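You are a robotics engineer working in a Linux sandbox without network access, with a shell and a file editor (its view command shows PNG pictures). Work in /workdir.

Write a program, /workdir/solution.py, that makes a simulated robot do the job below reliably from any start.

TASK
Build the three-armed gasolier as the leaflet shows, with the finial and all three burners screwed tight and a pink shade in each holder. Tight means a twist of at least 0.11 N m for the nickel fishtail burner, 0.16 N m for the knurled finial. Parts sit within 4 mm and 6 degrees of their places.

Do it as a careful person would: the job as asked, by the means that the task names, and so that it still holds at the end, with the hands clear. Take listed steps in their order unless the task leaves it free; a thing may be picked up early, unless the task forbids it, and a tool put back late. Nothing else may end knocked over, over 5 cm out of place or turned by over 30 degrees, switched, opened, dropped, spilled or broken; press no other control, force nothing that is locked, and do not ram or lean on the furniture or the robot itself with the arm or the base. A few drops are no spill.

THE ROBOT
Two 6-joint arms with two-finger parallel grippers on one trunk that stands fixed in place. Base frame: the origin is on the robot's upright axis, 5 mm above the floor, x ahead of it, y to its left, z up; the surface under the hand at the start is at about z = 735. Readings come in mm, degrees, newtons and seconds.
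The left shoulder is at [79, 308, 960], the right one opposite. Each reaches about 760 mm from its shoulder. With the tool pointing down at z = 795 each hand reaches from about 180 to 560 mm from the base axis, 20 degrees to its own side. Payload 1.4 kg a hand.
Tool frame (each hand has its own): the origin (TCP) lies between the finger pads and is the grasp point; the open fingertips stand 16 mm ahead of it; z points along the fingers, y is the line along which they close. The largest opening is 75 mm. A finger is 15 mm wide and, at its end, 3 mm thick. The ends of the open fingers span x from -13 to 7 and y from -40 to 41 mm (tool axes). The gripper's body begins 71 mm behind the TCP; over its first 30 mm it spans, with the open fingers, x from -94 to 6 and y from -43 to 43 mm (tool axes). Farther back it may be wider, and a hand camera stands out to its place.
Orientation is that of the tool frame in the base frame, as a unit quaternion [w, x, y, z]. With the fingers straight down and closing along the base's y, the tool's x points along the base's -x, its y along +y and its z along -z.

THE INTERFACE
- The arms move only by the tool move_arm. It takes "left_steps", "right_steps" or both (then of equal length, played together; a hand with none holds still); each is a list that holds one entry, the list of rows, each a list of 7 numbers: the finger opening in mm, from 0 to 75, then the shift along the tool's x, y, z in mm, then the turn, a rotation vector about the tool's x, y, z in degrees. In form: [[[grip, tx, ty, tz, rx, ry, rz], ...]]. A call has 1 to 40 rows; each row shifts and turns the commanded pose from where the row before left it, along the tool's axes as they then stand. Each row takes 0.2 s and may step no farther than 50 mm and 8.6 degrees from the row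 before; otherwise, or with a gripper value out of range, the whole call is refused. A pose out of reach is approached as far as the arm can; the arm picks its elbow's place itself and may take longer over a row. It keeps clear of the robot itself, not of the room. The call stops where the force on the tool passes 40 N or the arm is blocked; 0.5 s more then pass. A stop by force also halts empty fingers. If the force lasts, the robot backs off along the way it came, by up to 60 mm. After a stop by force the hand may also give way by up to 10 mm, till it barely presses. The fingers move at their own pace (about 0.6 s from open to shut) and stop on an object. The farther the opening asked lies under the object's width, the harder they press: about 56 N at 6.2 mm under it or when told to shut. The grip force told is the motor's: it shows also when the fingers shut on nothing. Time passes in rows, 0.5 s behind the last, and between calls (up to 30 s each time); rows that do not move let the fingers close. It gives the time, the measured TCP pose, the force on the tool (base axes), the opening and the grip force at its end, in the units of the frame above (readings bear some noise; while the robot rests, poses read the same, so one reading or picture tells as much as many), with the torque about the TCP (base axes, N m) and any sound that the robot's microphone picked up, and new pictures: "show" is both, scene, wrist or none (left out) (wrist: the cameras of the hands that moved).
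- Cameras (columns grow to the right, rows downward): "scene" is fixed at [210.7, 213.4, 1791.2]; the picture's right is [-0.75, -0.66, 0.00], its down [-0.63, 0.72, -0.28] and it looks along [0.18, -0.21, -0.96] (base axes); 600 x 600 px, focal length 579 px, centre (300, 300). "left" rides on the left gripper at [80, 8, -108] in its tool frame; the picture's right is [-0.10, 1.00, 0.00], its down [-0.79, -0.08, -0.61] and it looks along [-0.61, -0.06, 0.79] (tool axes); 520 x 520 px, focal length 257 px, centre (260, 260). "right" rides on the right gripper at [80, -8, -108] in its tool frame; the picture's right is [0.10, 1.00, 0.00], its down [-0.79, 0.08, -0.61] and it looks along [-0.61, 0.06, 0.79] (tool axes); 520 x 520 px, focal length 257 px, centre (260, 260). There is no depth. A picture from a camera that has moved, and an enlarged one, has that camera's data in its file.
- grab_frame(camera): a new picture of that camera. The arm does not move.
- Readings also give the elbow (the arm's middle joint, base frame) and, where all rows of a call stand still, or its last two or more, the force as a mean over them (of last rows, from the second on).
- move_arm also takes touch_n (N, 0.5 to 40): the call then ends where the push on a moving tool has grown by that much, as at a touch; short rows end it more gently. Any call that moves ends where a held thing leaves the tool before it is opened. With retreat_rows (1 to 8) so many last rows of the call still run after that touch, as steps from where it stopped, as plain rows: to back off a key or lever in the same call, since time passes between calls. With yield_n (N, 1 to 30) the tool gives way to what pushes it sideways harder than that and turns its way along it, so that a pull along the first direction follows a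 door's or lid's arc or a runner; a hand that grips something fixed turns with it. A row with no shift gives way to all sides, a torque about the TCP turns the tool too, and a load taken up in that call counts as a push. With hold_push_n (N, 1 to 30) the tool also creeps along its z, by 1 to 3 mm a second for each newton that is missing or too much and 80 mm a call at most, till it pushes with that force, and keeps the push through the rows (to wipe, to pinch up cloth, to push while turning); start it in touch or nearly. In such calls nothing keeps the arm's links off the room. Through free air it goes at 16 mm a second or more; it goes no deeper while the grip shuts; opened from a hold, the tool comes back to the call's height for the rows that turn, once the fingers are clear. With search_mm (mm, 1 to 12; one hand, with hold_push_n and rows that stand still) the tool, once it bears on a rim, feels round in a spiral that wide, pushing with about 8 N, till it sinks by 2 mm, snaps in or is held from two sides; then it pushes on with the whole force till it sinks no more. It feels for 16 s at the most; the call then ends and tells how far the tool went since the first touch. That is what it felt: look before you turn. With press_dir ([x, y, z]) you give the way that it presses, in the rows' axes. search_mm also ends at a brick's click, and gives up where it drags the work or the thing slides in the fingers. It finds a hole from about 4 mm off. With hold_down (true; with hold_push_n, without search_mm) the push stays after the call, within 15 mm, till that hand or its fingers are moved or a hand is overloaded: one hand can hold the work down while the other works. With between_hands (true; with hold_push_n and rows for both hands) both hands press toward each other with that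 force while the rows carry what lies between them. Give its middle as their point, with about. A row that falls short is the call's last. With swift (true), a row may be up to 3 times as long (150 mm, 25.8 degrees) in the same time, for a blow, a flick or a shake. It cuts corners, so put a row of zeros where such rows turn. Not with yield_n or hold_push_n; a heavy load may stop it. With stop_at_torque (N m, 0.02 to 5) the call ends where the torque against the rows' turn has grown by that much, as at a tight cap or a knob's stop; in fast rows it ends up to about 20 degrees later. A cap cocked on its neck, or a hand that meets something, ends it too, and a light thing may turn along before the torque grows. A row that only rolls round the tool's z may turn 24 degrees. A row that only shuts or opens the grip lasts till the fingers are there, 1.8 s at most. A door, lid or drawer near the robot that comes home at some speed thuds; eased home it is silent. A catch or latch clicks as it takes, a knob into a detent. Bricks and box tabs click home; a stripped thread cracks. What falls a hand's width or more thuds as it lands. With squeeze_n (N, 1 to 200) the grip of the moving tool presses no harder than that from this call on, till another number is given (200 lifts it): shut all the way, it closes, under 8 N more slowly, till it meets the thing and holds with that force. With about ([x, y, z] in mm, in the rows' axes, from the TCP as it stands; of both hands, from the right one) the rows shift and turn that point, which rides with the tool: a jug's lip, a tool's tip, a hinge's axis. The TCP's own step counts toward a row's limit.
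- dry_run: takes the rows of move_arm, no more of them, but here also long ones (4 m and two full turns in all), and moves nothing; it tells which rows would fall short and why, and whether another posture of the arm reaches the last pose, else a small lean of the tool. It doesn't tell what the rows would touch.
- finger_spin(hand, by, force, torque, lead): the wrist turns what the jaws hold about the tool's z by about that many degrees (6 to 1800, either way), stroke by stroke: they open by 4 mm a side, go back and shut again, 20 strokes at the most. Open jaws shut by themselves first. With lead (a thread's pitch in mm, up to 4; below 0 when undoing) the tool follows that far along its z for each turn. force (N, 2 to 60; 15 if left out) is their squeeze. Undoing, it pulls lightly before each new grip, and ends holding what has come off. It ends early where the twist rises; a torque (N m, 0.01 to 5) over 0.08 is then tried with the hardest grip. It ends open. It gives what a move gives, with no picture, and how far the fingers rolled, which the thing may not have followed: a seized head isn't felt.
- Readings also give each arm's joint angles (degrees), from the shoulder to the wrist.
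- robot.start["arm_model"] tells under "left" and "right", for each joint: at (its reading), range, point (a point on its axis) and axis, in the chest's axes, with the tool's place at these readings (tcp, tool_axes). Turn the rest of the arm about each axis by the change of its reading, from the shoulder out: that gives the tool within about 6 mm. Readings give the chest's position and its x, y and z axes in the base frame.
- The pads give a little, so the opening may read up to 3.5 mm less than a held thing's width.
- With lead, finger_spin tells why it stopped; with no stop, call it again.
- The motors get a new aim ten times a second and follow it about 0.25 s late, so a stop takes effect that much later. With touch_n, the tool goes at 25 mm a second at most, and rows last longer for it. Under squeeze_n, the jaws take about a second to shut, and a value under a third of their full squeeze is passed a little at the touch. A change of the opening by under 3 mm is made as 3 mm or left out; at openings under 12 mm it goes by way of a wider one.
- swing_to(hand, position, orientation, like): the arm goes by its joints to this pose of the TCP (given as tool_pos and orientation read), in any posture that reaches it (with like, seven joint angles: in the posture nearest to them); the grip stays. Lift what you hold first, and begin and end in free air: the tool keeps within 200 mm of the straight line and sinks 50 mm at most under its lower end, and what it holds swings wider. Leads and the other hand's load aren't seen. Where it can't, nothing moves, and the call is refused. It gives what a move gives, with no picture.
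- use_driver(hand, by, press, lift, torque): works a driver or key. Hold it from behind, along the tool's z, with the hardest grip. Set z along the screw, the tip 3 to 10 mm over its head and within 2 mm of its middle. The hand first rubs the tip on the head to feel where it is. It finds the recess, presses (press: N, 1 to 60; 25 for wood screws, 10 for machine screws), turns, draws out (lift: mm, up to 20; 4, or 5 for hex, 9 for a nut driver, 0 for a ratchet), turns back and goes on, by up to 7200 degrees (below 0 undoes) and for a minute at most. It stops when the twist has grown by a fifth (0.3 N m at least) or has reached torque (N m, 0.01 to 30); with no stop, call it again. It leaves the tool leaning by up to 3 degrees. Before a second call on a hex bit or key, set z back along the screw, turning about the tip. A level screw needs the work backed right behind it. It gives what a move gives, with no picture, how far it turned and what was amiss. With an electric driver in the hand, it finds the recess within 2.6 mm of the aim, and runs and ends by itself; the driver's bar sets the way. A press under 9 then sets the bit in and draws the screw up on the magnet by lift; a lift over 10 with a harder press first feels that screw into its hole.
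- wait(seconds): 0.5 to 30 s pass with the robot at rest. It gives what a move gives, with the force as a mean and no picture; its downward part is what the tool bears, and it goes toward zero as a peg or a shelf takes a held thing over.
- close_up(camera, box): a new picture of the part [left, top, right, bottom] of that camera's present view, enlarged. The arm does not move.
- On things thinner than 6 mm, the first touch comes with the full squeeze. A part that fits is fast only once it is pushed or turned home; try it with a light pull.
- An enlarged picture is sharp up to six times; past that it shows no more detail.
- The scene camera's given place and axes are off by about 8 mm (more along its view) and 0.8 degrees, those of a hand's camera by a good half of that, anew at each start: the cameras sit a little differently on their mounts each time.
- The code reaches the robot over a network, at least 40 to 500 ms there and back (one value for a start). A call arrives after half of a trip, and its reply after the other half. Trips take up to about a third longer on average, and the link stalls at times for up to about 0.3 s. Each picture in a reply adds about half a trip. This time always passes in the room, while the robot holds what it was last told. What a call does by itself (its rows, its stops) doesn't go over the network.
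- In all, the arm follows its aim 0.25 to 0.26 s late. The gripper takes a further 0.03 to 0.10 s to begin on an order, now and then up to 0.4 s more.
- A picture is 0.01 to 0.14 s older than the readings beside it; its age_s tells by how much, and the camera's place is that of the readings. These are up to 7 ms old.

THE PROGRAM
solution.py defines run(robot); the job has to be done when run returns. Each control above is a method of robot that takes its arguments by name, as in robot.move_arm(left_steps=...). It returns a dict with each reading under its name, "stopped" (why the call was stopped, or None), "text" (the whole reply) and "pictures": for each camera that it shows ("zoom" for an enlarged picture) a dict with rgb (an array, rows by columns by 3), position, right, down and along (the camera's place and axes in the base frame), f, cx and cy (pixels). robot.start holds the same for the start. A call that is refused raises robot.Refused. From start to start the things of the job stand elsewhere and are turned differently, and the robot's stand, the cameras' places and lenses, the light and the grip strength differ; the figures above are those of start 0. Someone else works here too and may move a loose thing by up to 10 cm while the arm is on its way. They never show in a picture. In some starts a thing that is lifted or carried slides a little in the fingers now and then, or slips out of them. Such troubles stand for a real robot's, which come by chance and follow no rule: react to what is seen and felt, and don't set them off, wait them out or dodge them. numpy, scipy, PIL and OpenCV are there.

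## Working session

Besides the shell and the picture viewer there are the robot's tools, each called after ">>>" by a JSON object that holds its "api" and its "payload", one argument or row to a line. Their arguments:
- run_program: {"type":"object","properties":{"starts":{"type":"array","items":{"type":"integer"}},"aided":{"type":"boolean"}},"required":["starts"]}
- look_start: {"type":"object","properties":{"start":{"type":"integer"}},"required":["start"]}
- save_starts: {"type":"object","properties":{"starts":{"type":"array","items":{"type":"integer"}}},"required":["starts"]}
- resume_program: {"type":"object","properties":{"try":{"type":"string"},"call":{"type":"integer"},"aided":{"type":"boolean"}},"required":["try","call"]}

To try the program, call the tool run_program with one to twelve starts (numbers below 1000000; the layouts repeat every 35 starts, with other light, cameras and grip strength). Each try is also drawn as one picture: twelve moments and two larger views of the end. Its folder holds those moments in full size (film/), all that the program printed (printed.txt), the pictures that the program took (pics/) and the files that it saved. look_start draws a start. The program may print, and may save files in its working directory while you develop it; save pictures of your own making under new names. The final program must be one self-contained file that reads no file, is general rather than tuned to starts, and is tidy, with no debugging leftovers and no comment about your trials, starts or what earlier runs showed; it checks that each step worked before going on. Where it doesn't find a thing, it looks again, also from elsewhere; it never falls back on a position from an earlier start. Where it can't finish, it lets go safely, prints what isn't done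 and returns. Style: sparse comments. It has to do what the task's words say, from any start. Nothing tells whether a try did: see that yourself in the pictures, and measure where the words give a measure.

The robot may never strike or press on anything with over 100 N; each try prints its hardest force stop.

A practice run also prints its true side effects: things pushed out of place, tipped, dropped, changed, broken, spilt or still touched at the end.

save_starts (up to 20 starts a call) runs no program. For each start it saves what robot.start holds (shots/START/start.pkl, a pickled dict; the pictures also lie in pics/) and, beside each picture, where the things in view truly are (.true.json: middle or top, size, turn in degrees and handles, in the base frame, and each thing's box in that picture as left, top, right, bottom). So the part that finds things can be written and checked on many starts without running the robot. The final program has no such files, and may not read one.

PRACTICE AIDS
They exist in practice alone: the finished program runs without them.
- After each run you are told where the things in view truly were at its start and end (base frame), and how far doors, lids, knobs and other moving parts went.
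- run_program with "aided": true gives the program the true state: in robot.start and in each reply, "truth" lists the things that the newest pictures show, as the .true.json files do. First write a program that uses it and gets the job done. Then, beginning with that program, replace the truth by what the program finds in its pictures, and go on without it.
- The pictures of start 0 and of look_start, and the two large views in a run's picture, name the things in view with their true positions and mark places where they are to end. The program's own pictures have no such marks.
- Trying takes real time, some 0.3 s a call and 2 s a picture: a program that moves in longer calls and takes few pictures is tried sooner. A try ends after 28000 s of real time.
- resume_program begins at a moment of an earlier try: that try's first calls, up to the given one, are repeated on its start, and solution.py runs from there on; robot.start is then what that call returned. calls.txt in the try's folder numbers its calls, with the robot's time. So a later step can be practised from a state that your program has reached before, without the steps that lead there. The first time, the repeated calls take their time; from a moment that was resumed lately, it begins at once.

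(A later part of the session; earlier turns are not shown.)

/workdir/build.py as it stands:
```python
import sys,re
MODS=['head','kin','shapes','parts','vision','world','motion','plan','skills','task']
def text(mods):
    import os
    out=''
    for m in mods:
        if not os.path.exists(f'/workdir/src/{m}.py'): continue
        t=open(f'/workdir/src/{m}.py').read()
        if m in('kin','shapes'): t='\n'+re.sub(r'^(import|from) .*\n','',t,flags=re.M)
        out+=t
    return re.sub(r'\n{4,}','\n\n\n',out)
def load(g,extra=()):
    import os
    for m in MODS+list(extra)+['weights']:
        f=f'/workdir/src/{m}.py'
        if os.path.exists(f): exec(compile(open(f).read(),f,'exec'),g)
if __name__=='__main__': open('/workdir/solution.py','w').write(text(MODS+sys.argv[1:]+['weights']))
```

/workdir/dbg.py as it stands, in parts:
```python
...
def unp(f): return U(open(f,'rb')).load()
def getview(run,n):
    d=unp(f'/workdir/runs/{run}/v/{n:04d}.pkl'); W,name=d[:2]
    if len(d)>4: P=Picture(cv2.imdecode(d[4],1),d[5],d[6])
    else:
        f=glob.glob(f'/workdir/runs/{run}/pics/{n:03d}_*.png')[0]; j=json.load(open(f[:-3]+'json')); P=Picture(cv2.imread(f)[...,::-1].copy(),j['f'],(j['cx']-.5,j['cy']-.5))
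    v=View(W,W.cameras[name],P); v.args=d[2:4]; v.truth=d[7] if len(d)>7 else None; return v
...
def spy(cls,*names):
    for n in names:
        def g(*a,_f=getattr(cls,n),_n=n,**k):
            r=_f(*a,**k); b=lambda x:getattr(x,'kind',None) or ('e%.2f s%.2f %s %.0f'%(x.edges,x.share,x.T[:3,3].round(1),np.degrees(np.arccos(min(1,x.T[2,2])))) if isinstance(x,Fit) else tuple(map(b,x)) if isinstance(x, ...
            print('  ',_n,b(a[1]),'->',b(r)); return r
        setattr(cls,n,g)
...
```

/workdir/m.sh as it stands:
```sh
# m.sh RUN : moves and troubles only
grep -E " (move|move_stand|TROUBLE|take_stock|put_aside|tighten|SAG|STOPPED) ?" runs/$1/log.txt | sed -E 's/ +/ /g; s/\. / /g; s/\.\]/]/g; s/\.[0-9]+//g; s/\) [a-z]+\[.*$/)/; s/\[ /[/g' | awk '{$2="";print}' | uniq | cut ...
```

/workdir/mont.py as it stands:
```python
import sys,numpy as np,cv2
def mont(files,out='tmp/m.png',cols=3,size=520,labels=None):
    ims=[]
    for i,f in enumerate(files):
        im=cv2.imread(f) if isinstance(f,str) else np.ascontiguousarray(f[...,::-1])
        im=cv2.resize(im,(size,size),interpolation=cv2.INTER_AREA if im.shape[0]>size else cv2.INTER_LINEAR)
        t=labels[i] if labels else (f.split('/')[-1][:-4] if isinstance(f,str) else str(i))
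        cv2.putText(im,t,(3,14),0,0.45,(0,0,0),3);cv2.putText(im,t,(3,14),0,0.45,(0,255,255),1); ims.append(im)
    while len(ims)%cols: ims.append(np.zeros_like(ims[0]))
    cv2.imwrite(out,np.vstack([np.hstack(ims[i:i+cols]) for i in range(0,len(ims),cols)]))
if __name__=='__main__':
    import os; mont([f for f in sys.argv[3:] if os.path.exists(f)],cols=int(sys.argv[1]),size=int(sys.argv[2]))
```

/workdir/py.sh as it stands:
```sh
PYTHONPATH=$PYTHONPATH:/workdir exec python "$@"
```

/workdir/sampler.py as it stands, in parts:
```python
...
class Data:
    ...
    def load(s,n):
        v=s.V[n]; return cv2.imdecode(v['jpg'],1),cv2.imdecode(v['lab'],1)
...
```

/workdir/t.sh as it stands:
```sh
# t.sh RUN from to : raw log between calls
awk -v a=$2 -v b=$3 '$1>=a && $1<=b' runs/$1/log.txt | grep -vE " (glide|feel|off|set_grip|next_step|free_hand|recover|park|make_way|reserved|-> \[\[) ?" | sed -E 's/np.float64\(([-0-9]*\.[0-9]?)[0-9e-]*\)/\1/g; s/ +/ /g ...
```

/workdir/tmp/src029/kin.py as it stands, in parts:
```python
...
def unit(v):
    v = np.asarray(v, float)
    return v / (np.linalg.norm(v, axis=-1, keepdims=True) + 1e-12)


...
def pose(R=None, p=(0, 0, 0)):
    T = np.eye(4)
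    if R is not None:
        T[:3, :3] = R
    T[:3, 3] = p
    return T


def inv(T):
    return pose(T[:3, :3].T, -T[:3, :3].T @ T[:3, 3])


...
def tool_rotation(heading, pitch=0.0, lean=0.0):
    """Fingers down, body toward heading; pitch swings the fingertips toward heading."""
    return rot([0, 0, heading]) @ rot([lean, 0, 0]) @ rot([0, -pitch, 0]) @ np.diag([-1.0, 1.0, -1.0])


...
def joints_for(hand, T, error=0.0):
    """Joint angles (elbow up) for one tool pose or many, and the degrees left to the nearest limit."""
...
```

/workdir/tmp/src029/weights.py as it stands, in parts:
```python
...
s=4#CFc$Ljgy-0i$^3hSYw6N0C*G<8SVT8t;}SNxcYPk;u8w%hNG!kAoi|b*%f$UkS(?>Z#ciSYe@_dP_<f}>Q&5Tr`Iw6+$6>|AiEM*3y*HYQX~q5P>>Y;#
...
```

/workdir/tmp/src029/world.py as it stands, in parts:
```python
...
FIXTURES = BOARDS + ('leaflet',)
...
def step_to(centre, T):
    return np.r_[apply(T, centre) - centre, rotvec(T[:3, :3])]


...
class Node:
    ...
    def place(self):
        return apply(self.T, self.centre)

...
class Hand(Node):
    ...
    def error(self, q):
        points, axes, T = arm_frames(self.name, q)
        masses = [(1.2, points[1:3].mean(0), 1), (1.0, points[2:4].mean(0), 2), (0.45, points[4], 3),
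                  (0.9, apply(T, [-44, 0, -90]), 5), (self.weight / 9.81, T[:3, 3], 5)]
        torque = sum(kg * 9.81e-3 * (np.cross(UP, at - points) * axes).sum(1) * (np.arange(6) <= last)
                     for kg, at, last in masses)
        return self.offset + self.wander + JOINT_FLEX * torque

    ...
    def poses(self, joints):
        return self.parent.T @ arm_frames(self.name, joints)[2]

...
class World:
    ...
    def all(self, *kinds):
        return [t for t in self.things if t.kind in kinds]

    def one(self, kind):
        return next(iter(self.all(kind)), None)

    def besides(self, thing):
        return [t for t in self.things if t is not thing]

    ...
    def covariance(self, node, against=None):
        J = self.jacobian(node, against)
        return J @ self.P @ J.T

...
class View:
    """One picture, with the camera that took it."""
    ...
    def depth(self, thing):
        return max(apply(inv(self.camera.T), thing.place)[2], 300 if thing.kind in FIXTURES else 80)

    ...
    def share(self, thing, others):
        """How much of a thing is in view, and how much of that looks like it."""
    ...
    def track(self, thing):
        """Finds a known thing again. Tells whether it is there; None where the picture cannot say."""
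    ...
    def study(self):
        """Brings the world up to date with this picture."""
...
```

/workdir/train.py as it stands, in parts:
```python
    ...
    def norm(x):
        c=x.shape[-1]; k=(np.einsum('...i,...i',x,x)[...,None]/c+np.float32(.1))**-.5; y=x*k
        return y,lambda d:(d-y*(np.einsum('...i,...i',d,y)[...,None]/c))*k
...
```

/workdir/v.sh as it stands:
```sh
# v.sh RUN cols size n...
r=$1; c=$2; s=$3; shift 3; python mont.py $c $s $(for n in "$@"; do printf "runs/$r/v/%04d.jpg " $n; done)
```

```bash
cd /workdir; cat stats.py; python stats.py 029; for s in 263 267 268 275; do echo == $s; sh m.sh 029_start$s 110 | grep -B2 -A2 -E "TROUBLE" | grep -v STOPPED | head -50; done
```

```text
import sys,re,glob,collections
ins=collections.defaultdict(list); sd=collections.defaultdict(list); tr=collections.Counter()
for f in sorted(sum([glob.glob(f'runs/{a}*/log.txt') for a in sys.argv[1:]],[])):
    cur=None; last=None
    for l in open(f):
        m=re.search(r' (move) (\w+)\[.*?(left|right) g\((-?\d+),(\d+).*(True|False)',l)
        if m: cur=[m[2],abs(int(m[4])),0,'']; (ins if m[6]=='True' else sd)[m[2]].append(cur)
        elif ' peck ' in l and cur: cur[2]+=1
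        elif ' tighten ' in l: cur=None
        elif 'TROUBLE' in l:
            k=l.split()[0],l.split('TROUBLE')[1].strip()
            if k!=last: tr[k[1][:50]]+=1
            last=k
            if cur: cur[3]='!'; cur=None
for k,v in ins.items(): print('INS',k,' '.join('%d:%d%s'%tuple(c[1:]) for c in sorted(v) if c[1]>25 or c[2]!=1 or c[3]),'| clean',sum(c[1]<=25 and c[2]==1 and not c[3] for c in v))
for k,v in sd.items(): print('SET',k,' '.join('%d%s'%(c[1],c[3]) for c in sorted(v)))
print(dict(tr))
INS arm 0:0! 30:0! 30:1 40:1 70:1 | clean 22
INS cover 10:0! 30:1 40:0! | clean 7
INS finial 50:1 50:1 60:1 60:1 60:1 70:1 70:1 70:1 | clean 0
INS holder 0:0! 10:0! 30:0! 30:0! 30:1 30:1 30:1 30:1 40:0! 50:1 50:1 | clean 18
INS burner 30:1 30:1 40:1 40:1 40:1 60:0! 60:1 70:0! 70:0! 70:1 70:1 70:1 70:1 70:1 70:1 70:1 70:1 70:1 70:1 70:1 70:1 | clean 6
INS shade 40:1 40:1 40:1 40:1 40:1 50:1 60:1 60:1 70:1 70:1 | clean 14
SET holder 0 0! 10! 30
SET burner 50 50! 90 90 90 90 100 100 110 120 120 135
SET arm 0! 0! 10! 40 50
SET shade 0 0 0 0 0! 60 100 110
SET finial 90 90 90 135
SET cover 0
{'the holder has moved': 4, 'stopped in row 6 (left hand): the held thing left ': 1, 'the arm is not where it was': 2, 'no room to grip the burner': 1, 'the burner has moved': 3, 'stopped in row 4 (left hand): the held thing left ': 1, 'no room to grip the cover': 1, 'stopped in row 20 (left hand): the held thing left': 1, 'stopped in row 11 (right hand): the held thing lef': 1, 'stopped in row 35 (left hand): the held thing left': 1, 'stopped in row 33 (right hand): the held thing lef': 1, 'the stand has moved': 1, 'no clear way for the left hand': 2, 'no room to grip the holder': 1, 'stopped in row 5 (left hand): the held thing left ': 1, 'no room to leave the arm': 1, 'out of reach': 1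, 'stopped in row 22 (left hand): the held thing left': 1}
== 263
2  take_stock
18  move holder[366 159 740] (left g(0,51,0) [299 28 732]/0 False 9) None
24  TROUBLE the holder has moved
24  move holder[428 229 740] (left g(30,51,0) [347 24 732]/0 False 11) None
56  move_stand [376 193 732]/0
--
181  move cover[665 450 740] (left g(40,58,1) [381 185 840]/0 True 8)
201  TROUBLE stopped in row 6 (left hand): the held thing left the tool; the commanded pose is now the measure
219  SAG left [-0 -1 9 -5 -1 0]
226  put_aside left cover[626 379 773]
== 267
2  take_stock
25  TROUBLE the holder has moved
26  move_stand [402 33 734]/0
49  move arm[362 172 760] (left g(0,14,0) [406 48 802]/0 True 4)
67  TROUBLE stopped in row 4 (left hand): the held thing left the tool; the commanded pose is now the measured
71  move arm[383 199 742] (left g(70,22,5) [406 48 802]/0 True 12)
98  SAG left [-0 -3 -3 -9 -2 0]
--
157  move arm[206 463 767] (left g(-10,22,5) [397 16 803]/0 True 9)
196  move cover[588 424 743] (left g(-10,58,0) [392 35 841]/0 True 5)
201  TROUBLE no room to grip the cover
201  move cover[591 437 742] (left g(20,58,1) [392 36 842]/0 True 7)
244  move finial[277 280 757] (left g(-50,24,0) [392 36 857]/0 True 7)
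277  tighten finial[393 36 857]
357  TROUBLE stopped in row 20 (left hand): the held thing left the tool; the commanded pose is now the measur
376  move holder[249 -14 744] (left g(0,51,0) [471 107 845]/1 True 4)
411  move holder[604 -193 743] (right g(40,51,0) [292 71 845]/1 True 5)
415  TROUBLE the holder has moved
415  move holder[523 -177 743] (right g(-10,51,0) [292 71 844]/1 True 4)
455  move holder[467 -397 743] (right g(0,51,0) [413 -64 845]/1 True 4)
474  TROUBLE stopped in row 11 (right hand): the held thing left the tool; the commanded pose is now the measu
478  move holder[473 -395 743] (right g(30,51,0) [413 -64 845]/1 True 5)
516  move burner[371 -128 755] (right g(70,20,0) [471 106 848]/1 True 7)
--
661  tighten burner[292 71 849]
714  TROUBLE stopped in row 35 (left hand): the held thing left the tool; the commanded pose is now the measur
729  move shade[274 -416 770] (right g(0,57,0) [261 -115 745]/0 False 8)
740  SAG right [4 -8 2 -0 -5 9]
--
838  tighten burner[408 -66 848]
892  TROUBLE stopped in row 33 (right hand): the held thing left the tool; the commanded pose is now the measu
906  move shade[456 -164 779] (right g(40,57,0) [470 105 848]/1 True 5)
924  SAG right [-0 -2 4 -8 0 -0]
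== 268
102  move holder[450 56 754] (left g(-10,51,0) [251 -52 749]/0 False 8) None
133  move_stand [333 200 741]/0
140  TROUBLE the stand has moved
140  move_stand [333 200 741]/0
163  move arm[241 468 776] (left g(0,22,5) [347 189 809]/0 True 9)
--
316  move finial[377 475 763] (left g(-60,24,2) [330 199 863]/0 True 12)
348  tighten finial[330 199 864]
449  TROUBLE no clear way for the left hand
463  move shade[332 406 785] (left g(0,57,0) [390 369 750]/0 False 8)
495  TROUBLE no clear way for the left hand
496  take_stock
503  move holder[254 -58 759] (left g(10,51,0) [428 161 851]/1 True 4)
506  TROUBLE no room to grip the holder
506  move holder[254 -58 759] (left g(30,51,0) [428 161 851]/1 True 7)
513  TROUBLE the holder has moved
514  move holder[240 -64 759] (left g(-20,51,0) [428 161 851]/1 True 6)
546  move holder[216 260 749] (left g(-30,51,1) [314 303 851]/1 True 10)
559  TROUBLE stopped in row 5 (left hand): the held thing left the tool; the commanded pose is now the measure
563  move holder[233 252 751] (left g(-20,51,0) [314 303 851]/2 True 7)
594  move holder[268 -317 750] (right g(0,51,0) [248 133 851]/1 True 4)
== 275
143  SAG left [0 -2 0 21 -4 0]
160  move arm[465 178 763] (left g(10,9,4) [430 -106 759 ]/3 False 25)
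179  TROUBLE no room to leave the arm
184  put_aside left arm[461 181 813]
198  move arm[510 -13 758] (right g(10,9,4) [389 140 817]/0 True 17)
--
239  move arm[595 368 781] (left g(40,14,0) [360 158 817]/0 True 5)
285  move arm[694 359 774] (left g(30,9,3) [358 124 817]/0 True 10)
292  TROUBLE out of reach
292  move arm[699 358 778] (left g(50,14,0) [369 -122 759]/3 False 14)
320  move arm[373 -117 782] (right g(20,14,0) [358 124 817]/0 True 4)
--
763  tighten burner[328 240 862]
816  TROUBLE stopped in row 22 (left hand): the held thing left the tool; the commanded pose is now the measur
828  move burner[558 -425 759] (right g(-40,20,0) [300 58 862]/1 True 8)
857  SAG right [1 -10 1 -4 -6 3]
```

View /workdir/runs/029_start268/film.png

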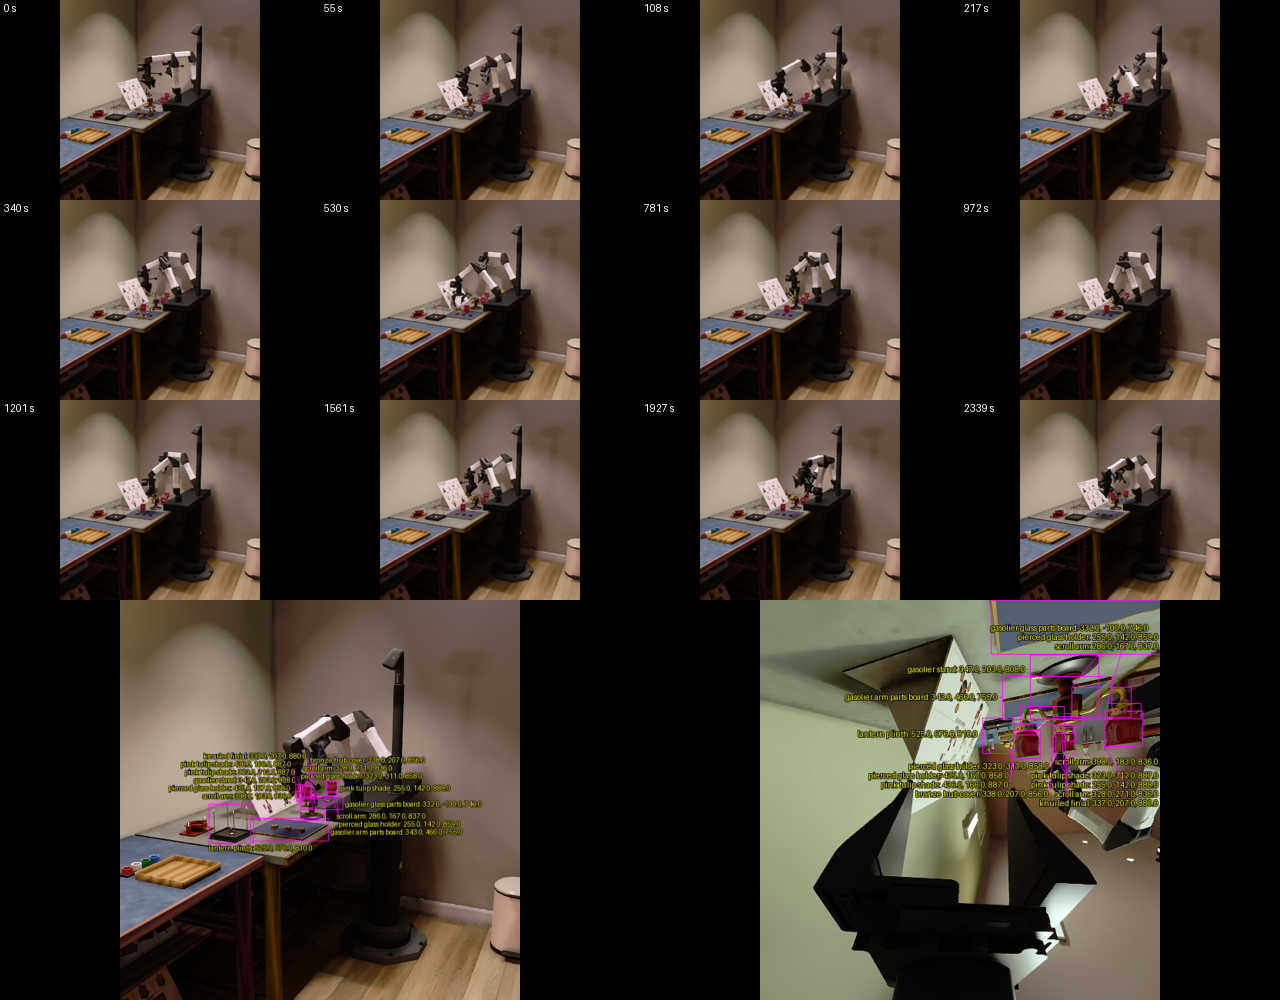

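```bash
cd /workdir && sh t.sh 029_start268 449 449 | cut -c1-150; sh t.sh 029_start268 495 514 | cut -c1-150; echo; sh t.sh 029_start263 195 228 | cut -c1-110 | grep -v " x[0-9]"
```

```text
449  scene x8.5 0.8s sta arm sha(11) arm fin cov hol arm sha sha
449  SEATED finial [0.1 0.3 0.3] True <338 206 880 y-179 t0>
449  -> True
449  unblock holder[201 267 749]
449  -> False
449  fetch holder[201 267 749] (g(-50,51,0.0) g(-40,51,0.0) g(-30,51,0.0) g(-20,51,0.0) g(-10,51,0.0) g(0,51,0.0) g(10,51,0.0) g(2
449  awkward [(1.9, array([ 0.2, 0.3, 0.1, -0.3, 0.1, 0.2, 0.1, 0.3])), (82.3, array([ 0.3, -0.3, -0.9, 0.4, -0.7, -0.2, 0.1, 0.6]
449  pick holder[201 267 749] left g(-26,51,1.0) (1.04 [207.9 273 764.8]/27 61 [0.2 0.6 0.8])
449  take left holder[201 267 749] g(-26,51,1.0) (1.04 [207.9 273 764.8]/27 61 [0.2 0.6 0.8])
449  reach_for left holder[201 267 749] [207.9 273 764.8]/27 61 [0.2 0.6 0.8]
449  travel left [214.4 297.9 795.4]/27 61
449  TROUBLE no clear way for the left hand
449  unblock holder[201 267 749]
449  -> False
449  fetch holder[201 267 749] (g(-50,51,0.0) g(-40,51,0.0) g(-30,51,0.0) g(-20,51,0.0) g(-10,51,0.0) g(0,51,0.0) g(10,51,0.0) g(2
449  awkward [(1.9, array([ 0.2, 0.3, 0.1, -0.3, 0.1, 0.2, 0.1, 0.3])), (82.3, array([ 0.3, -0.3, -0.9, 0.4, -0.7, -0.2, 0.1, 0.6]
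449  pick holder[201 267 749] left g(-26,51,1.0) (1.04 [207.9 273 764.8]/27 61 [0.2 0.6 0.8])
449  take left holder[201 267 749] g(-26,51,1.0) (1.04 [207.9 273 764.8]/27 61 [0.2 0.6 0.8])
449  reach_for left holder[201 267 749] [207.9 273 764.8]/27 61 [0.2 0.6 0.8]
449  travel left [214.4 297.9 795.4]/27 61
449  TROUBLE no clear way for the left hand
449  unblock holder[201 267 749]
449  -> False
449  unblock holder[201 267 749] 150
449  -> False
449  fetch holder[201 267 749] (g(-24,0,0.0) g(0,0,0.0) g(24,0,0.0) g(45,0,0.0) g(-24,0,0.0) g(0,0,0.0) g(24,0,0.0) g(45,0,0.0) g(
449  awkward [(4.6, array([ 0.8, -0.1, 0.4, 0.4, -0.7, 0.2, 0 , 0.1])), (79.6, array([ 0.8, 0 , -0.5, -0.8, -0.7, 0.5, 0.4, 0.3]))
449  drag holder[201 267 749] left (1.33 [201.5 273 767.2]/29 0 [0.1 0.1 1 ])
449  reach_for left holder[201 267 749] [201.5 273 767.2]/29 0 [0.1 0.1 1 ]
449  travel left [203.8 279 806.7]/29 0
495  scene x8.5 0.4s sta arm fin cov arm sha
495  -> True
495  unblock holder[216 260 749]
495  -> False
495  fetch holder[216 260 749] (g(-50,51,0.0) g(-40,51,0.0) g(-30,51,0.0) g(-20,51,0.0) g(-10,51,0.0) g(0,51,0.0) g(10,51,0.0) g(2
495  awkward [(0.3, array([-0.8, 0.1, -0 , -0.2, 0 , 0.3, 0 , 0.1])), (51.0, array([-0.2, -0.3, 0.1, 0.6, 0.9, 0.5, 0.2, 0.7]))]
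495  pick holder[216 260 749] left g(-27,51,0.0) (0.02 [218.8 263.8 761.3]/28 61 [0 0.3 1 ])
495  take left holder[216 260 749] g(-27,51,0.0) (0.02 [218.8 263.8 761.3]/28 61 [0 0.3 1 ])
495  reach_for left holder[216 260 749] [218.8 263.8 761.3]/28 61 [0 0.3 1 ]
495  travel left [220 274.6 799.8]/28 61
495  TROUBLE no clear way for the left hand
495  rise left
496  take_stock
497  scene x6.4 0.2s arm sha
498  scene x7.4 0.7s sta arm bur sha(2) arm fin cov hol arm sha sha
499  scene x7.2 0.5s sta arm arm fin cov hol arm sha sha
500  left x1.1 0.3s arm sha
501  left x1.0 0.3s arm sha
502  right x1.6 0.5s bur bur+new
503  right x1.8 0.7s sta arm cov sha sha bur
503  -> (left g(10,51,0.0) [428.6 161.2 851.7]/1 True 4.22)
503  move holder[254 -58 759] (left g(10,51,0.0) [428.6 161.2 851.7]/1 True 4.22) holder[429 161 852]
503  pick holder[254 -58 759] left g(10,51,0.0) (0.60 [254 -56 771.5]/10 71.00 [0 0 1])
503  take left holder[254 -58 759] g(10,51,0.0) (0.60 [254 -56 771.5]/10 71.00 [0 0 1])
503  reach_for left holder[254 -58 759] [254 -56 771.5]/10 71.00 [0 0 1]
503  travel left [254 -56 811.5]/10 71.00
504  check_on left holder[254 -58 759]
505  left x1.0 1.5s hol bur- bur- bur(23) sha bur(2) hol+new
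506  left x2.7 0.5s bur hol
506  -> True
506  TROUBLE no room to grip the holder
506  -> (left g(30,51,0.0) [428.6 161.2 851.7]/1 True 7.01)
506  move holder[254 -58 759] (left g(30,51,0.0) [428.6 161.2 851.7]/1 True 7.01) holder[429 161 852]
506  pick holder[254 -58 759] left g(30,51,0.0) (1.93 [258.1 -55.9 770.5]/30 71.00 [0 0 1])
506  take left holder[254 -58 759] g(30,51,0.0) (1.93 [258.1 -55.9 770.5]/30 71.00 [0 0 1])
506  reach_for left holder[254 -58 759] [258.1 -55.9 770.5]/30 71.00 [0 0 1]
506  travel left [258.1 -55.9 810.5]/30 71.00
507  check_on left holder[254 -58 759]
508  left x1.0 0.8s hol bur bur sha hol
509  left x2.6 0.2s hol hol
509  -> True
511  left x2.4 0.2s hol hol
513  left x2.2 0.1s hol(16) gone:holder
513  TROUBLE the holder has moved
513  rise left
514  -> (left g(-20,51,0.0) [428.8 161.2 851.7]/1 True 6.31)
514  move holder[240 -64 759] (left g(-20,51,0.0) [428.8 161.2 851.7]/1 True 6.31) holder[429 161 852]
514  pick holder[240 -64 759] left g(-20,51,0.0) (1.34 [242.8 -65.5 771.6]/20 71.00 [0 0 1])
514  take left holder[240 -64 759] g(-20,51,0.0) (1.34 [242.8 -65.5 771.6]/20 71.00 [0 0 1])
514  reach_for left holder[240 -64 759] [242.8 -65.5 771.6]/20 71.00 [0 0 1]
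514  travel left [242.8 -65.5 811.6]/20 71.00

195  rise left way=[0 0 1]
199  insert left cover[658 447 761] cover[381 186 840]
199  carry left cover[658 447 761] [381.4 185.7 840.1]/0 52.80 cover[381 186 840]
199  travel left [376.1 183.9 915.1]/39
200  STOPPED stopped in row 6 (left hand): the held thing left the tool; the commanded pose is now the measure
200  HELD BACK [ 26.5 -47.9 52.4 0.1 10.7 17.5] []
200  aim_afresh left
201  TROUBLE stopped in row 6 (left hand): the held thing left the tool; the commanded pose is now the measure
202  lose cover[610 323 827]
203  rise left
205  unblock cover[637 379 739]
205  -> False
205  fetch cover[637 379 739] (g(-50,58,0.0) g(-40,58,0.0) g(-30,58,0.0) g(-20,58,0.0) g(-10,58,0.0) g(0,58,0.
205  awkward [(3.3, array([ 0.5, -0.1, -0 , -0.3, -0.1, 0 , -0.1, 0 ]))]
205  pick cover[637 379 739] left g(23,58,0.8) (0.80 [630.5 377.9 749.9]/24 68 [-0.2 0.1 1 ])
205  take left cover[637 379 739] g(23,58,0.8) (0.80 [630.5 377.9 749.9]/24 68 [-0.2 0.1 1 ])
205  reach_for left cover[637 379 739] [630.5 377.9 749.9]/24 68 [-0.2 0.1 1 ]
205  travel left [624.4 381.1 789.3]/24 68
206  check_on left cover[637 379 739]
210  -> True
219  SAG left [-0.6 -1 9.8 -5.4 -1.1 0.1]
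219  aim_afresh left
222  rise left way=[-0.2 0.1 1 ]
226  put_aside left cover[626 379 773]
226  set_down left cover[626 379 773] [316.9 -58.2 742.5]/0
226  carry left cover[626 379 773] [316.9 -58.2 742.5]/0
226  travel left [320.3 -56.2 807.4]/23
227  -> (0.69 [320.3 -56.2 767.4]/23 75.00 [0 0 1])
```

```bash
cd /workdir && sh t.sh 029_start268 124 133 | cut -c1-110; sh v.sh 029_start268 3 400 131 505 506 509 511 513
```

```text
124  left x1.2 0.8s hol sha sha- sha- bur+new
125  left x2.3 0.3s hol bur
126  scene x8.5 2.9s bur bur sha(89) sha bur- sha+new
129  let_go left holder[254 -54 758] 71.00
130  rise left
131  check_on left holder[252 -53 757]
132  left x1.0 0.9s hol(3) sha sha- sha-
133  left x2.8 0.2s hol
133  -> True
133  prepare
133  -> (left g(0,57,0.0) [252.8 133.4 853.7]/0 True 4.42)
133  -> (left g(0,57,0.0) [252.8 133.4 853.7]/0 True 4.41)
133  -> (left g(-30,57,0.0) [252.8 133.4 853.7]/0 True 5.24)
133  -> (left g(0,20,0.0) [252.8 133.4 853.7]/0 True 5.07)
133  -> (left g(-60,24,2.0) [333 200.7 861.9]/0 True 11.82)
133  -> (left g(0,51,0.0) [252.8 133.4 850.7]/0 True 4.18)
133  -> (left g(0,58,0.0) [333 200.7 847 ]/0 True 4.40)
133  move_stand [333 200.5 741.2]/0
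133  take left stand[415 151 808] g(-50,6,0.0) (0 [414.6 151.1 857 ]/0 30 [0 0 1])
133  reach_for left stand[415 151 808] [414.6 151.1 857 ]/0 30 [0 0 1]
133  travel left [414.6 151.1 897 ]/0 30
```

View /workdir/tmp/m.png

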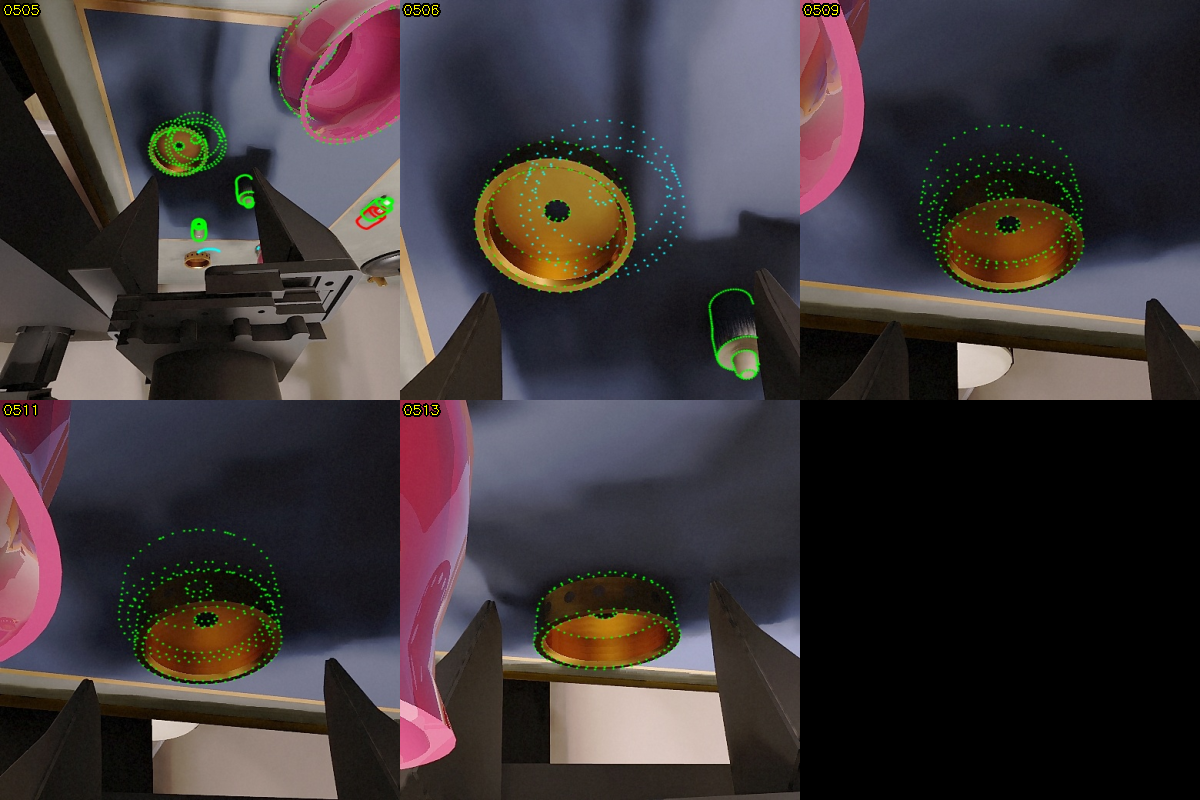

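```bash
cd /workdir && cat > tmp/a.py <<'EOF'
from dbg import *
v=getview('029_start268',505); W=v.world
t=min(W.all('holder'),key=lambda t:np.linalg.norm(t.place-(254,-58,759))); print(t.place,t.match,t.searches,t.best_scale,v.share(t,W.besides(t)),v.picture.f/v.depth(t))
spy(View,'fit','search','accept','use','merit')
print(v.track(t))
for n in (133,200,300,449,497,498,502,503,505):
    try: d=getview('029_start268',n)
    except Exception: continue
    print(n,[x['centre'] for x in d.truth if x['name'].endswith('holder') and np.linalg.norm(x['centre']-t.place)<50])
EOF
sh py.sh tmp/a.py
```

```text
[254.23 -57.53 758.76] 0.7166252363826453 2 3.0 (1.0, np.float32(0.51175183)) 1.4809384518540953
   fit holder -> e0.56 s0.80 [239.9 -64.1 752. ] 1
   fit holder -> e0.58 s0.83 [239.6 -65.2 750.7] 1
   merit holder -> 1.247027298549277
   search holder -> (np.float64(1.247027298549277), 'e0.58 s0.83 [239.6 -65.2 750.7] 1')
   merit holder -> 1.201982919642337
   use holder -> False
   fit holder -> e0.55 s0.80 [239.8 -64.5 751.5] 1
   use holder -> False
   use holder -> False
   accept holder -> False
None
133 [[247.0, -56.0, 758.0]]
200 [[247.0, -56.0, 758.0]]
300 [[247.0, -56.0, 758.0]]
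449 [[247.0, -56.0, 758.0]]
497 [[247.0, -56.0, 758.0]]
498 [[247.0, -56.0, 758.0]]
502 [[247.0, -56.0, 758.0]]
503 [[247.0, -56.0, 758.0]]
505 [[247.0, -56.0, 758.0]]
```

```bash
cd /workdir && cat > tmp/a.py <<'EOF'
from dbg import *
v=getview('029_start268',505); W=v.world
t=min(W.all('holder'),key=lambda t:np.linalg.norm(t.place-(254,-58,759)))
tr=View.track
def tr2(s,x):
    if x is t:
        old={n:getattr(View,n) for n in ('fit','search','accept','use')}; spy(View,*old); r=tr(s,x); print(r)
        for n,f in old.items(): setattr(View,n,f)
        return r
    return tr(s,x)
View.track=tr2
v.study(); print([(h.place,h.match) for h in W.all('holder')])
for n in (20,60,100,133,160,200,300,449,505):
    n=min((int(os.path.basename(f)[:4]) for f in glob.glob('runs/029_start268/v/*.pkl')),key=lambda k:abs(k-n))
    W=getview('029_start268',n).world; h=W.hands['left']
    print(n,h.parent.place,np.sqrt(np.diag(W.covariance(h.parent)))[:3],h.offset,W.hands['right'].parent.place,W.level,W.one('board').place)
EOF
sh py.sh tmp/a.py
```

```text
   fit holder -> e0.57 s0.80 [239.8 -64.8 752.4] 0
   fit holder -> e0.58 s0.83 [239.6 -65.8 751.3] 1
   search holder -> (np.float64(1.2474339012979208), 'e0.58 s0.83 [239.6 -65.8 751.3] 1')
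   use holder -> False
   fit holder -> e0.56 s0.80 [239.8 -65.3 751.9] 1
   use holder -> False
   use holder -> False
   accept holder -> False
None
[(array([254.19, -57.51, 758.76]), np.float64(0.6166252363826453)), (array([ 290.99, -309.88,  749.3 ]), np.float64(0.5803441698187923)), (array([215.92, 259.73, 749.36]), np.float64(0.6640377732707633)), (array([239.33, -64.73, 758.86]), np.float64(0.5789016081658175))]
20 [ 59.65 300.42 962.22] [4.43 2.42 2.52] [-0.04  0.11 -0.15  0.75 -0.17  1.13] [  77.05 -300.24  960.81] 740.1970242332469 [346.77 -98.42 744.68]
60 [ 58.01 299.51 963.28] [3.05 1.91 2.25] [-0.3   0.63  0.08 -0.33  0.16  0.54] [  82.65 -303.92  957.05] 741.1484776095854 [345.52 -99.61 745.51]
100 [ 57.94 294.84 962.23] [2.17 1.59 1.83] [-0.87  0.68 -0.09  0.13  0.08 -0.49] [  82.02 -303.78  956.28] 740.3790782273296 [338.17 -99.17 744.76]
133 [ 57.76 295.63 962.32] [1.86 1.45 1.63] [-0.85  0.61  0.    0.07  0.17 -0.38] [  81.07 -303.72  956.51] 740.7183631416168 [338.5  -97.36 745.14]
160 [ 56.3  294.88 962.28] [1.93 1.43 1.59] [-0.85  0.62 -0.02  0.19  0.05 -0.45] [  81.36 -303.69  955.91] 741.1714594116366 [338.75 -98.24 745.52]
200 [ 55.58 292.78 961.77] [1.79 1.36 1.45] [-0.69  0.6  -0.05  0.44 -0.26 -0.9 ] [  75.02 -303.7   952.73] 741.9935634564808 [339.75 -99.15 746.25]
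300 [ 51.61 292.66 961.4 ] [1.71 1.31 1.28] [-0.29  0.86 -0.22  0.39 -0.32 -0.78] [  69.95 -303.81  952.01] 741.7887144523327 [ 320.41 -109.42  746.36]
449 [ 51.29 291.82 960.55] [1.61 1.29 1.16] [-0.18  0.88 -0.27  0.27  0.03 -0.75] [  69.83 -304.05  952.12] 741.8426466676228 [ 323.55 -109.53  746.58]
505 [ 52.05 291.75 960.08] [1.51 1.21 0.96] [-0.11  0.81 -0.29  0.37 -0.01 -0.61] [  70.02 -304.24  952.22] 741.9783393959708 [ 323.59 -108.65  746.83]
```

```bash
cd /workdir && cat > drift.py <<'EOF'
from dbg import *
# drift.py RUN [from to]: estimate of the left/right tool for one fixed joint reading, board, stand, against the truth
run=sys.argv[1]; a,b=map(int,sys.argv[2:4]) if len(sys.argv)>2 else (0,10**6)
last=None
for n in sorted(int(os.path.basename(f)[:4]) for f in glob.glob(f'runs/{run}/v/*.pkl')):
    if not a<=n<=b: continue
    d=unp(f'runs/{run}/v/{n:04d}.pkl'); W=d[0]; out=[]
    if not W.one('stand'): continue
    for h in W.hands.values():
        T=pose(tool_rotation(0),(380,50,790)); q=joints_for(h.name,T,np.zeros(6))[0]; h.weight=0; out+=list(h.poses(q+h.error(q)-h.wander)[:3,3]-T[:3,3])
    c=W.cameras['scene'].T; ray=c[:3,2]; out+=list((c[:3,3]+ray*(W.level-c[2,3])/ray[2])[:2])
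    out+=list(W.one('board').place[:2])+list(W.one('rack').place[:2])
    out=np.array(out)
    if last is None or np.abs(out-last).max()>float(os.environ.get('D',2.5)): print(n,pn,out.round().astype(int).tolist()) if last is not None else 0; last=out
    pn=d[1]
EOF
python drift.py 029_start268 | head -70
```

```text
3 scene [-2, 2, 2, 0, -10, -4, 529, -362, 341, -99, 343, 468]
4 scene [-1, 1, 2, 2, -11, -4, 466, -265, 344, -100, 344, 468]
5 scene [-3, 2, 3, 2, -10, -4, 463, -256, 343, -99, 342, 468]
6 scene [0, 1, 5, 5, -11, -2, 457, -232, 346, -100, 343, 429]
9 left [2, 2, 7, 6, -11, -2, 458, -232, 347, -101, 345, 461]
12 right [0, 2, 5, 6, -11, -2, 458, -237, 347, -100, 344, 463]
18 scene [0, 1, 5, 7, -11, 0, 456, -232, 347, -99, 342, 428]
22 scene [-1, 2, 5, 7, -11, -1, 455, -228, 347, -98, 342, 426]
30 right [3, 2, 2, 6, -10, -5, 454, -226, 345, -97, 342, 426]
35 scene [-1, 1, 2, 6, -10, -4, 453, -222, 345, -97, 343, 428]
37 left [-2, 1, 1, 6, -10, -4, 454, -222, 345, -97, 343, 460]
40 scene [-2, 0, 1, 6, -10, -4, 453, -222, 345, -97, 341, 433]
41 left [1, 2, 0, 6, -11, -3, 453, -220, 343, -101, 341, 465]
44 scene [1, 2, 1, 5, -10, -4, 452, -219, 344, -101, 338, 442]
49 scene [1, 3, 1, 5, -10, -4, 451, -217, 344, -101, 339, 438]
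52 right [1, 3, 2, 8, -8, -4, 451, -218, 346, -100, 339, 438]
58 scene [2, 3, 1, 7, -8, -4, 452, -215, 346, -99, 340, 438]
67 scene [2, 4, 2, 8, -8, -5, 452, -212, 346, -99, 341, 440]
68 left [5, 5, 2, 8, -8, -5, 452, -211, 345, -99, 341, 440]
75 left [7, 5, 1, 8, -8, -5, 452, -210, 341, -99, 341, 441]
100 left [4, 5, 1, 7, -8, -5, 451, -210, 338, -99, 341, 441]
138 right [4, 5, 1, 6, -8, -4, 451, -209, 339, -98, 336, 463]
140 scene [4, 5, 1, 6, -8, -4, 450, -208, 339, -98, 339, 445]
142 left [4, 5, 1, 6, -8, -4, 450, -208, 339, -98, 342, 465]
145 right [3, 5, 1, 7, -8, -4, 450, -207, 339, -98, 337, 466]
147 scene [3, 5, 1, 7, -9, -4, 451, -205, 339, -98, 337, 458]
149 left [2, 4, 1, 7, -9, -4, 451, -205, 339, -98, 335, 464]
165 scene [1, 4, 1, 7, -10, -4, 449, -200, 339, -98, 335, 458]
166 left [0, 4, 1, 6, -10, -4, 449, -200, 339, -98, 334, 464]
178 scene [0, 4, 1, 7, -10, -4, 448, -197, 339, -98, 333, 463]
183 scene [0, 3, 1, 5, -12, -3, 450, -200, 339, -99, 334, 462]
196 scene [0, 2, 1, 5, -12, -3, 450, -197, 340, -99, 334, 461]
200 scene [-1, 2, 1, 4, -13, -3, 448, -191, 340, -99, 335, 461]
219 left [-4, 2, 1, 3, -13, -3, 448, -191, 340, -99, 335, 461]
223 scene [-4, 2, 1, 3, -13, -3, 448, -189, 327, -120, 335, 461]
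261 scene [-3, 0, 2, 3, -14, -2, 448, -186, 327, -119, 335, 460]
266 scene [-5, -1, 1, 2, -14, -2, 447, -184, 327, -118, 335, 460]
299 left [-6, -3, 1, 2, -14, -2, 446, -180, 325, -113, 335, 460]
300 left [-6, -3, 1, 2, -14, -2, 446, -180, 320, -109, 335, 460]
323 scene [-6, -3, 1, 3, -15, -2, 446, -179, 323, -110, 336, 460]
503 right [-6, -5, 0, 3, -15, -2, 446, -177, 324, -109, 336, 459]
506 left [-7, -5, 0, 3, -15, -2, 446, -177, 324, -113, 336, 459]
517 left [-6, -5, 0, 3, -15, -2, 446, -176, 324, -110, 336, 459]
598 right [-6, -5, -1, 0, -16, -2, 445, -176, 324, -101, 336, 459]
612 right [-6, -4, -1, -4, -17, -1, 445, -175, 324, -105, 335, 460]
791 right [-8, -5, -1, -6, -19, -2, 444, -175, 323, -108, 338, 466]
795 left [-8, -5, -1, -6, -19, -2, 444, -175, 323, -107, 336, 462]
```

```bash
cd /workdir && cat > tmp/a.py <<'EOF'
from dbg import *
for run in sorted(glob.glob('runs/02[789]_*')):
    ns=sorted(glob.glob(run+'/v/*.pkl')); j=json.load(open(sorted(glob.glob(run+'/pics/*scene*.json')+glob.glob(run+'/pics/003*.json'))[0]))
    G=pose(np.column_stack([j[k] for k in ('right','down','along')]),j['position']); out=[]
    for f in (ns[1],ns[10],ns[len(ns)//2],ns[-1]):
        W=unp(f)[0]; s=step_to(np.zeros(3),inv(G)@W.cameras['scene'].T); out.append('%s %s'%(s[:3].round().astype(int).tolist(),s[3:].round(1).tolist()))
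    print(run[5:],*out[::1 if '268' in run else 3],sep=' | ')
EOF
sh py.sh tmp/a.py; ls runs/029_start268/pics | head -5;  ls runs/029_start268/v | head -5
```

```text
027_start178 | [-2, 1, -3] [-0.6, -0.6, 0.1] | [-6, 0, -6] [-0.6, -0.5, -0.3]
027_start185 | [-2, 0, -11] [-0.0, -0.5, 0.1] | [4, 3, -12] [0.2, -0.6, 0.4]
027_start188 | [1, 0, -7] [0.3, -0.3, -0.1] | [-12, 6, -11] [0.5, 0.0, -0.2]
027_start190 | [-2, -1, -2] [0.6, 0.5, -0.5] | [0, -3, 2] [0.7, 0.5, -0.5]
027_start199 | [-1, 0, -2] [0.1, -0.1, -0.5] | [-2, 0, 0] [-0.1, -0.1, -0.7]
027_start200 | [-3, 2, -6] [-0.8, -0.3, -0.1] | [0, 7, -10] [-0.7, -0.5, -0.0]
027_start202 | [-3, -2, 0] [0.2, -0.7, 0.2] | [0, 1, 4] [0.3, -1.1, 0.1]
027_start209 | [4, -3, -10] [0.0, 0.6, 0.7] | [6, -4, -11] [0.1, 0.6, 0.7]
028_start212 | [-1, -2, -7] [-0.5, 0.4, 0.0] | [1, -3, -4] [-0.4, 0.4, 0.2]
028_start215 | [-3, 1, -13] [0.1, -0.1, 0.3] | [5, 3, -11] [0.2, 0.0, 0.7]
028_start217 | [3, -1, 2] [0.3, -0.2, -0.2] | [1, 2, 4] [0.6, -0.4, 0.0]
028_start218 | [1, 3, -13] [0.2, -0.3, -0.5] | [-3, 3, -7] [0.3, 0.1, -0.2]
028_start219 | [5, -3, -1] [0.5, 0.2, -0.4] | [9, -4, 3] [0.5, -0.2, -0.3]
028_start221 | [0, 2, -2] [0.2, 0.3, -0.7] | [-3, 6, 1] [0.4, 0.3, -0.7]
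028_start224 | [2, -1, 11] [-0.1, 0.3, -0.2] | [-3, -2, 11] [-0.2, 0.6, 0.1]
028_start227 | [-2, 0, 0] [-0.6, 0.6, -0.6] | [0, 3, 1] [-0.6, 0.5, -0.8]
029_start263 | [-5, 5, -6] [0.1, 1.4, -0.2] | [2, 5, -2] [0.2, 1.2, -0.4]
029_start265 | [1, -2, -10] [0.1, 0.3, -0.1] | [2, 4, -10] [0.4, 0.5, 0.2]
029_start266 | [0, 1, 13] [-0.6, -0.3, -0.2] | [-2, 5, 16] [-0.4, -0.1, 0.1]
029_start267 | [0, -4, -4] [-0.4, -0.1, -0.6] | [1, -6, -6] [-0.3, -0.2, -0.7]
029_start268 | [0, 0, 0] [-0.2, 0.0, 0.0] | [1, 13, 18] [-0.5, 0.3, 0.1] | [7, 4, -7] [-0.8, -0.1, -0.1] | [7, 3, -9] [-0.9, -0.1, 0.1]
029_start273 | [0, 0, -16] [-0.3, -0.6, -0.3] | [5, 3, -14] [0.0, -0.5, -0.3]
029_start274 | [1, -1, -21] [-0.6, -0.2, -0.8] | [2, -2, -23] [-0.5, 0.0, -0.4]
029_start275 | [-1, -4, -1] [0.3, 0.2, 0.6] | [-3, -1, 0] [0.4, 0.2, 0.5]
000_left.json
000_left.png
000_right.json
000_right.png
000_scene.json
0000.jpg
0000.pkl
0003.jpg
0003.pkl
0004.jpg
```

```bash
cd /workdir && cat > tmp/a.py <<'EOF'
from dbg import *
for run in sorted(glob.glob('runs/02[789]_*')):
    ns=sorted(glob.glob(run+'/v/*.pkl'))[:260]; last=None; jumps=[]
    for f in ns:
        d=unp(f); W=d[0]
        if not W.one('board'): continue
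        c=W.cameras[d[1]]; P={t.kind:(t.place,-unit(t.place-c.place)[2]) for t in W.all(*FIXTURES)}
        if last and int(f[-8:-4])>25: jumps+=[(k[0]+last[1][0],round(last[0][k][1],1)) for k in P if np.linalg.norm(P[k][0]-last[0][k][0])>6]
        last=P,d[1]
    import collections
    print(run[5:],W.cameras['scene'].place.round(),*['%s%.1fx%d'%(*k,v) for k,v in collections.Counter(jumps).items()])
EOF
sh py.sh tmp/a.py
```

```text
027_start178 [-875. 1921. 1671.] lr0.2x1 rl0.6x1 rr0.3x1 bs0.4x1 br1.0x2 ls0.3x1 lr-0.1x1
027_start185 [  85. 1208. 1153.] rr0.3x2 rl0.6x2 rl0.3x1 rl0.1x1 rl0.2x1 ls0.2x1
027_start188 [  10. 1688. 1325.] ll0.3x1 rl0.6x1 ll-0.0x1 ll0.2x1
027_start190 [ 307.  870. 1242.]
027_start199 [ 284. 1424. 1297.] rl0.5x1 rl0.6x2
027_start200 [-208. 1351. 1166.] bl0.3x1
027_start202 [ -18.  978. 1094.] ll0.6x1 ls0.2x1
027_start209 [-337. 1529. 1353.] ls0.3x1 br0.6x1 br0.8x1
028_start212 [ 100. 1047. 1089.] ll0.1x1 bl0.3x3 bl0.8x1
028_start215 [  17. 1023. 1069.]
028_start217 [ 163.  649. 1700.]
028_start218 [ -68. 1317. 1183.] rr0.1x1 bl0.3x1 bl0.6x1 rl0.8x1 ls0.2x1 ll0.3x1
028_start219 [ -58.  850. 1199.] lr0.1x1 ll0.5x1 bl0.3x1
028_start221 [-535. 1378. 1345.]
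028_start224 [ 165.  269. 1779.]
028_start227 [ -25. -150. 1843.]
029_start263 [  82.  880. 1279.] ll0.0x1 lr0.2x1
029_start265 [-341. 1595. 1181.] rl0.6x1
029_start266 [ -73. 1293. 1251.] rr0.2x2 rl0.9x1 bl0.3x1
029_start267 [ -68.  903. 1146.] rr0.4x2 bl0.3x1 br0.7x1
029_start268 [-795. 2705. 1456.] rl1.0x1 rs0.3x4 rl0.9x1 rr0.4x1 rl0.5x1 ls0.2x9 rl0.6x1 rl0.7x1 lr0.4x2 ll0.6x2 bs0.2x1 ll0.2x1 ll-0.0x1
029_start273 [-107.  946. 1062.] rr0.2x2 ls0.2x1 ll-0.1x1 ll0.0x1 rl0.7x1
029_start274 [  71. 1043. 1081.]
029_start275 [ 203.  -38. 1847.] rl0.7x2 rl0.6x1
```

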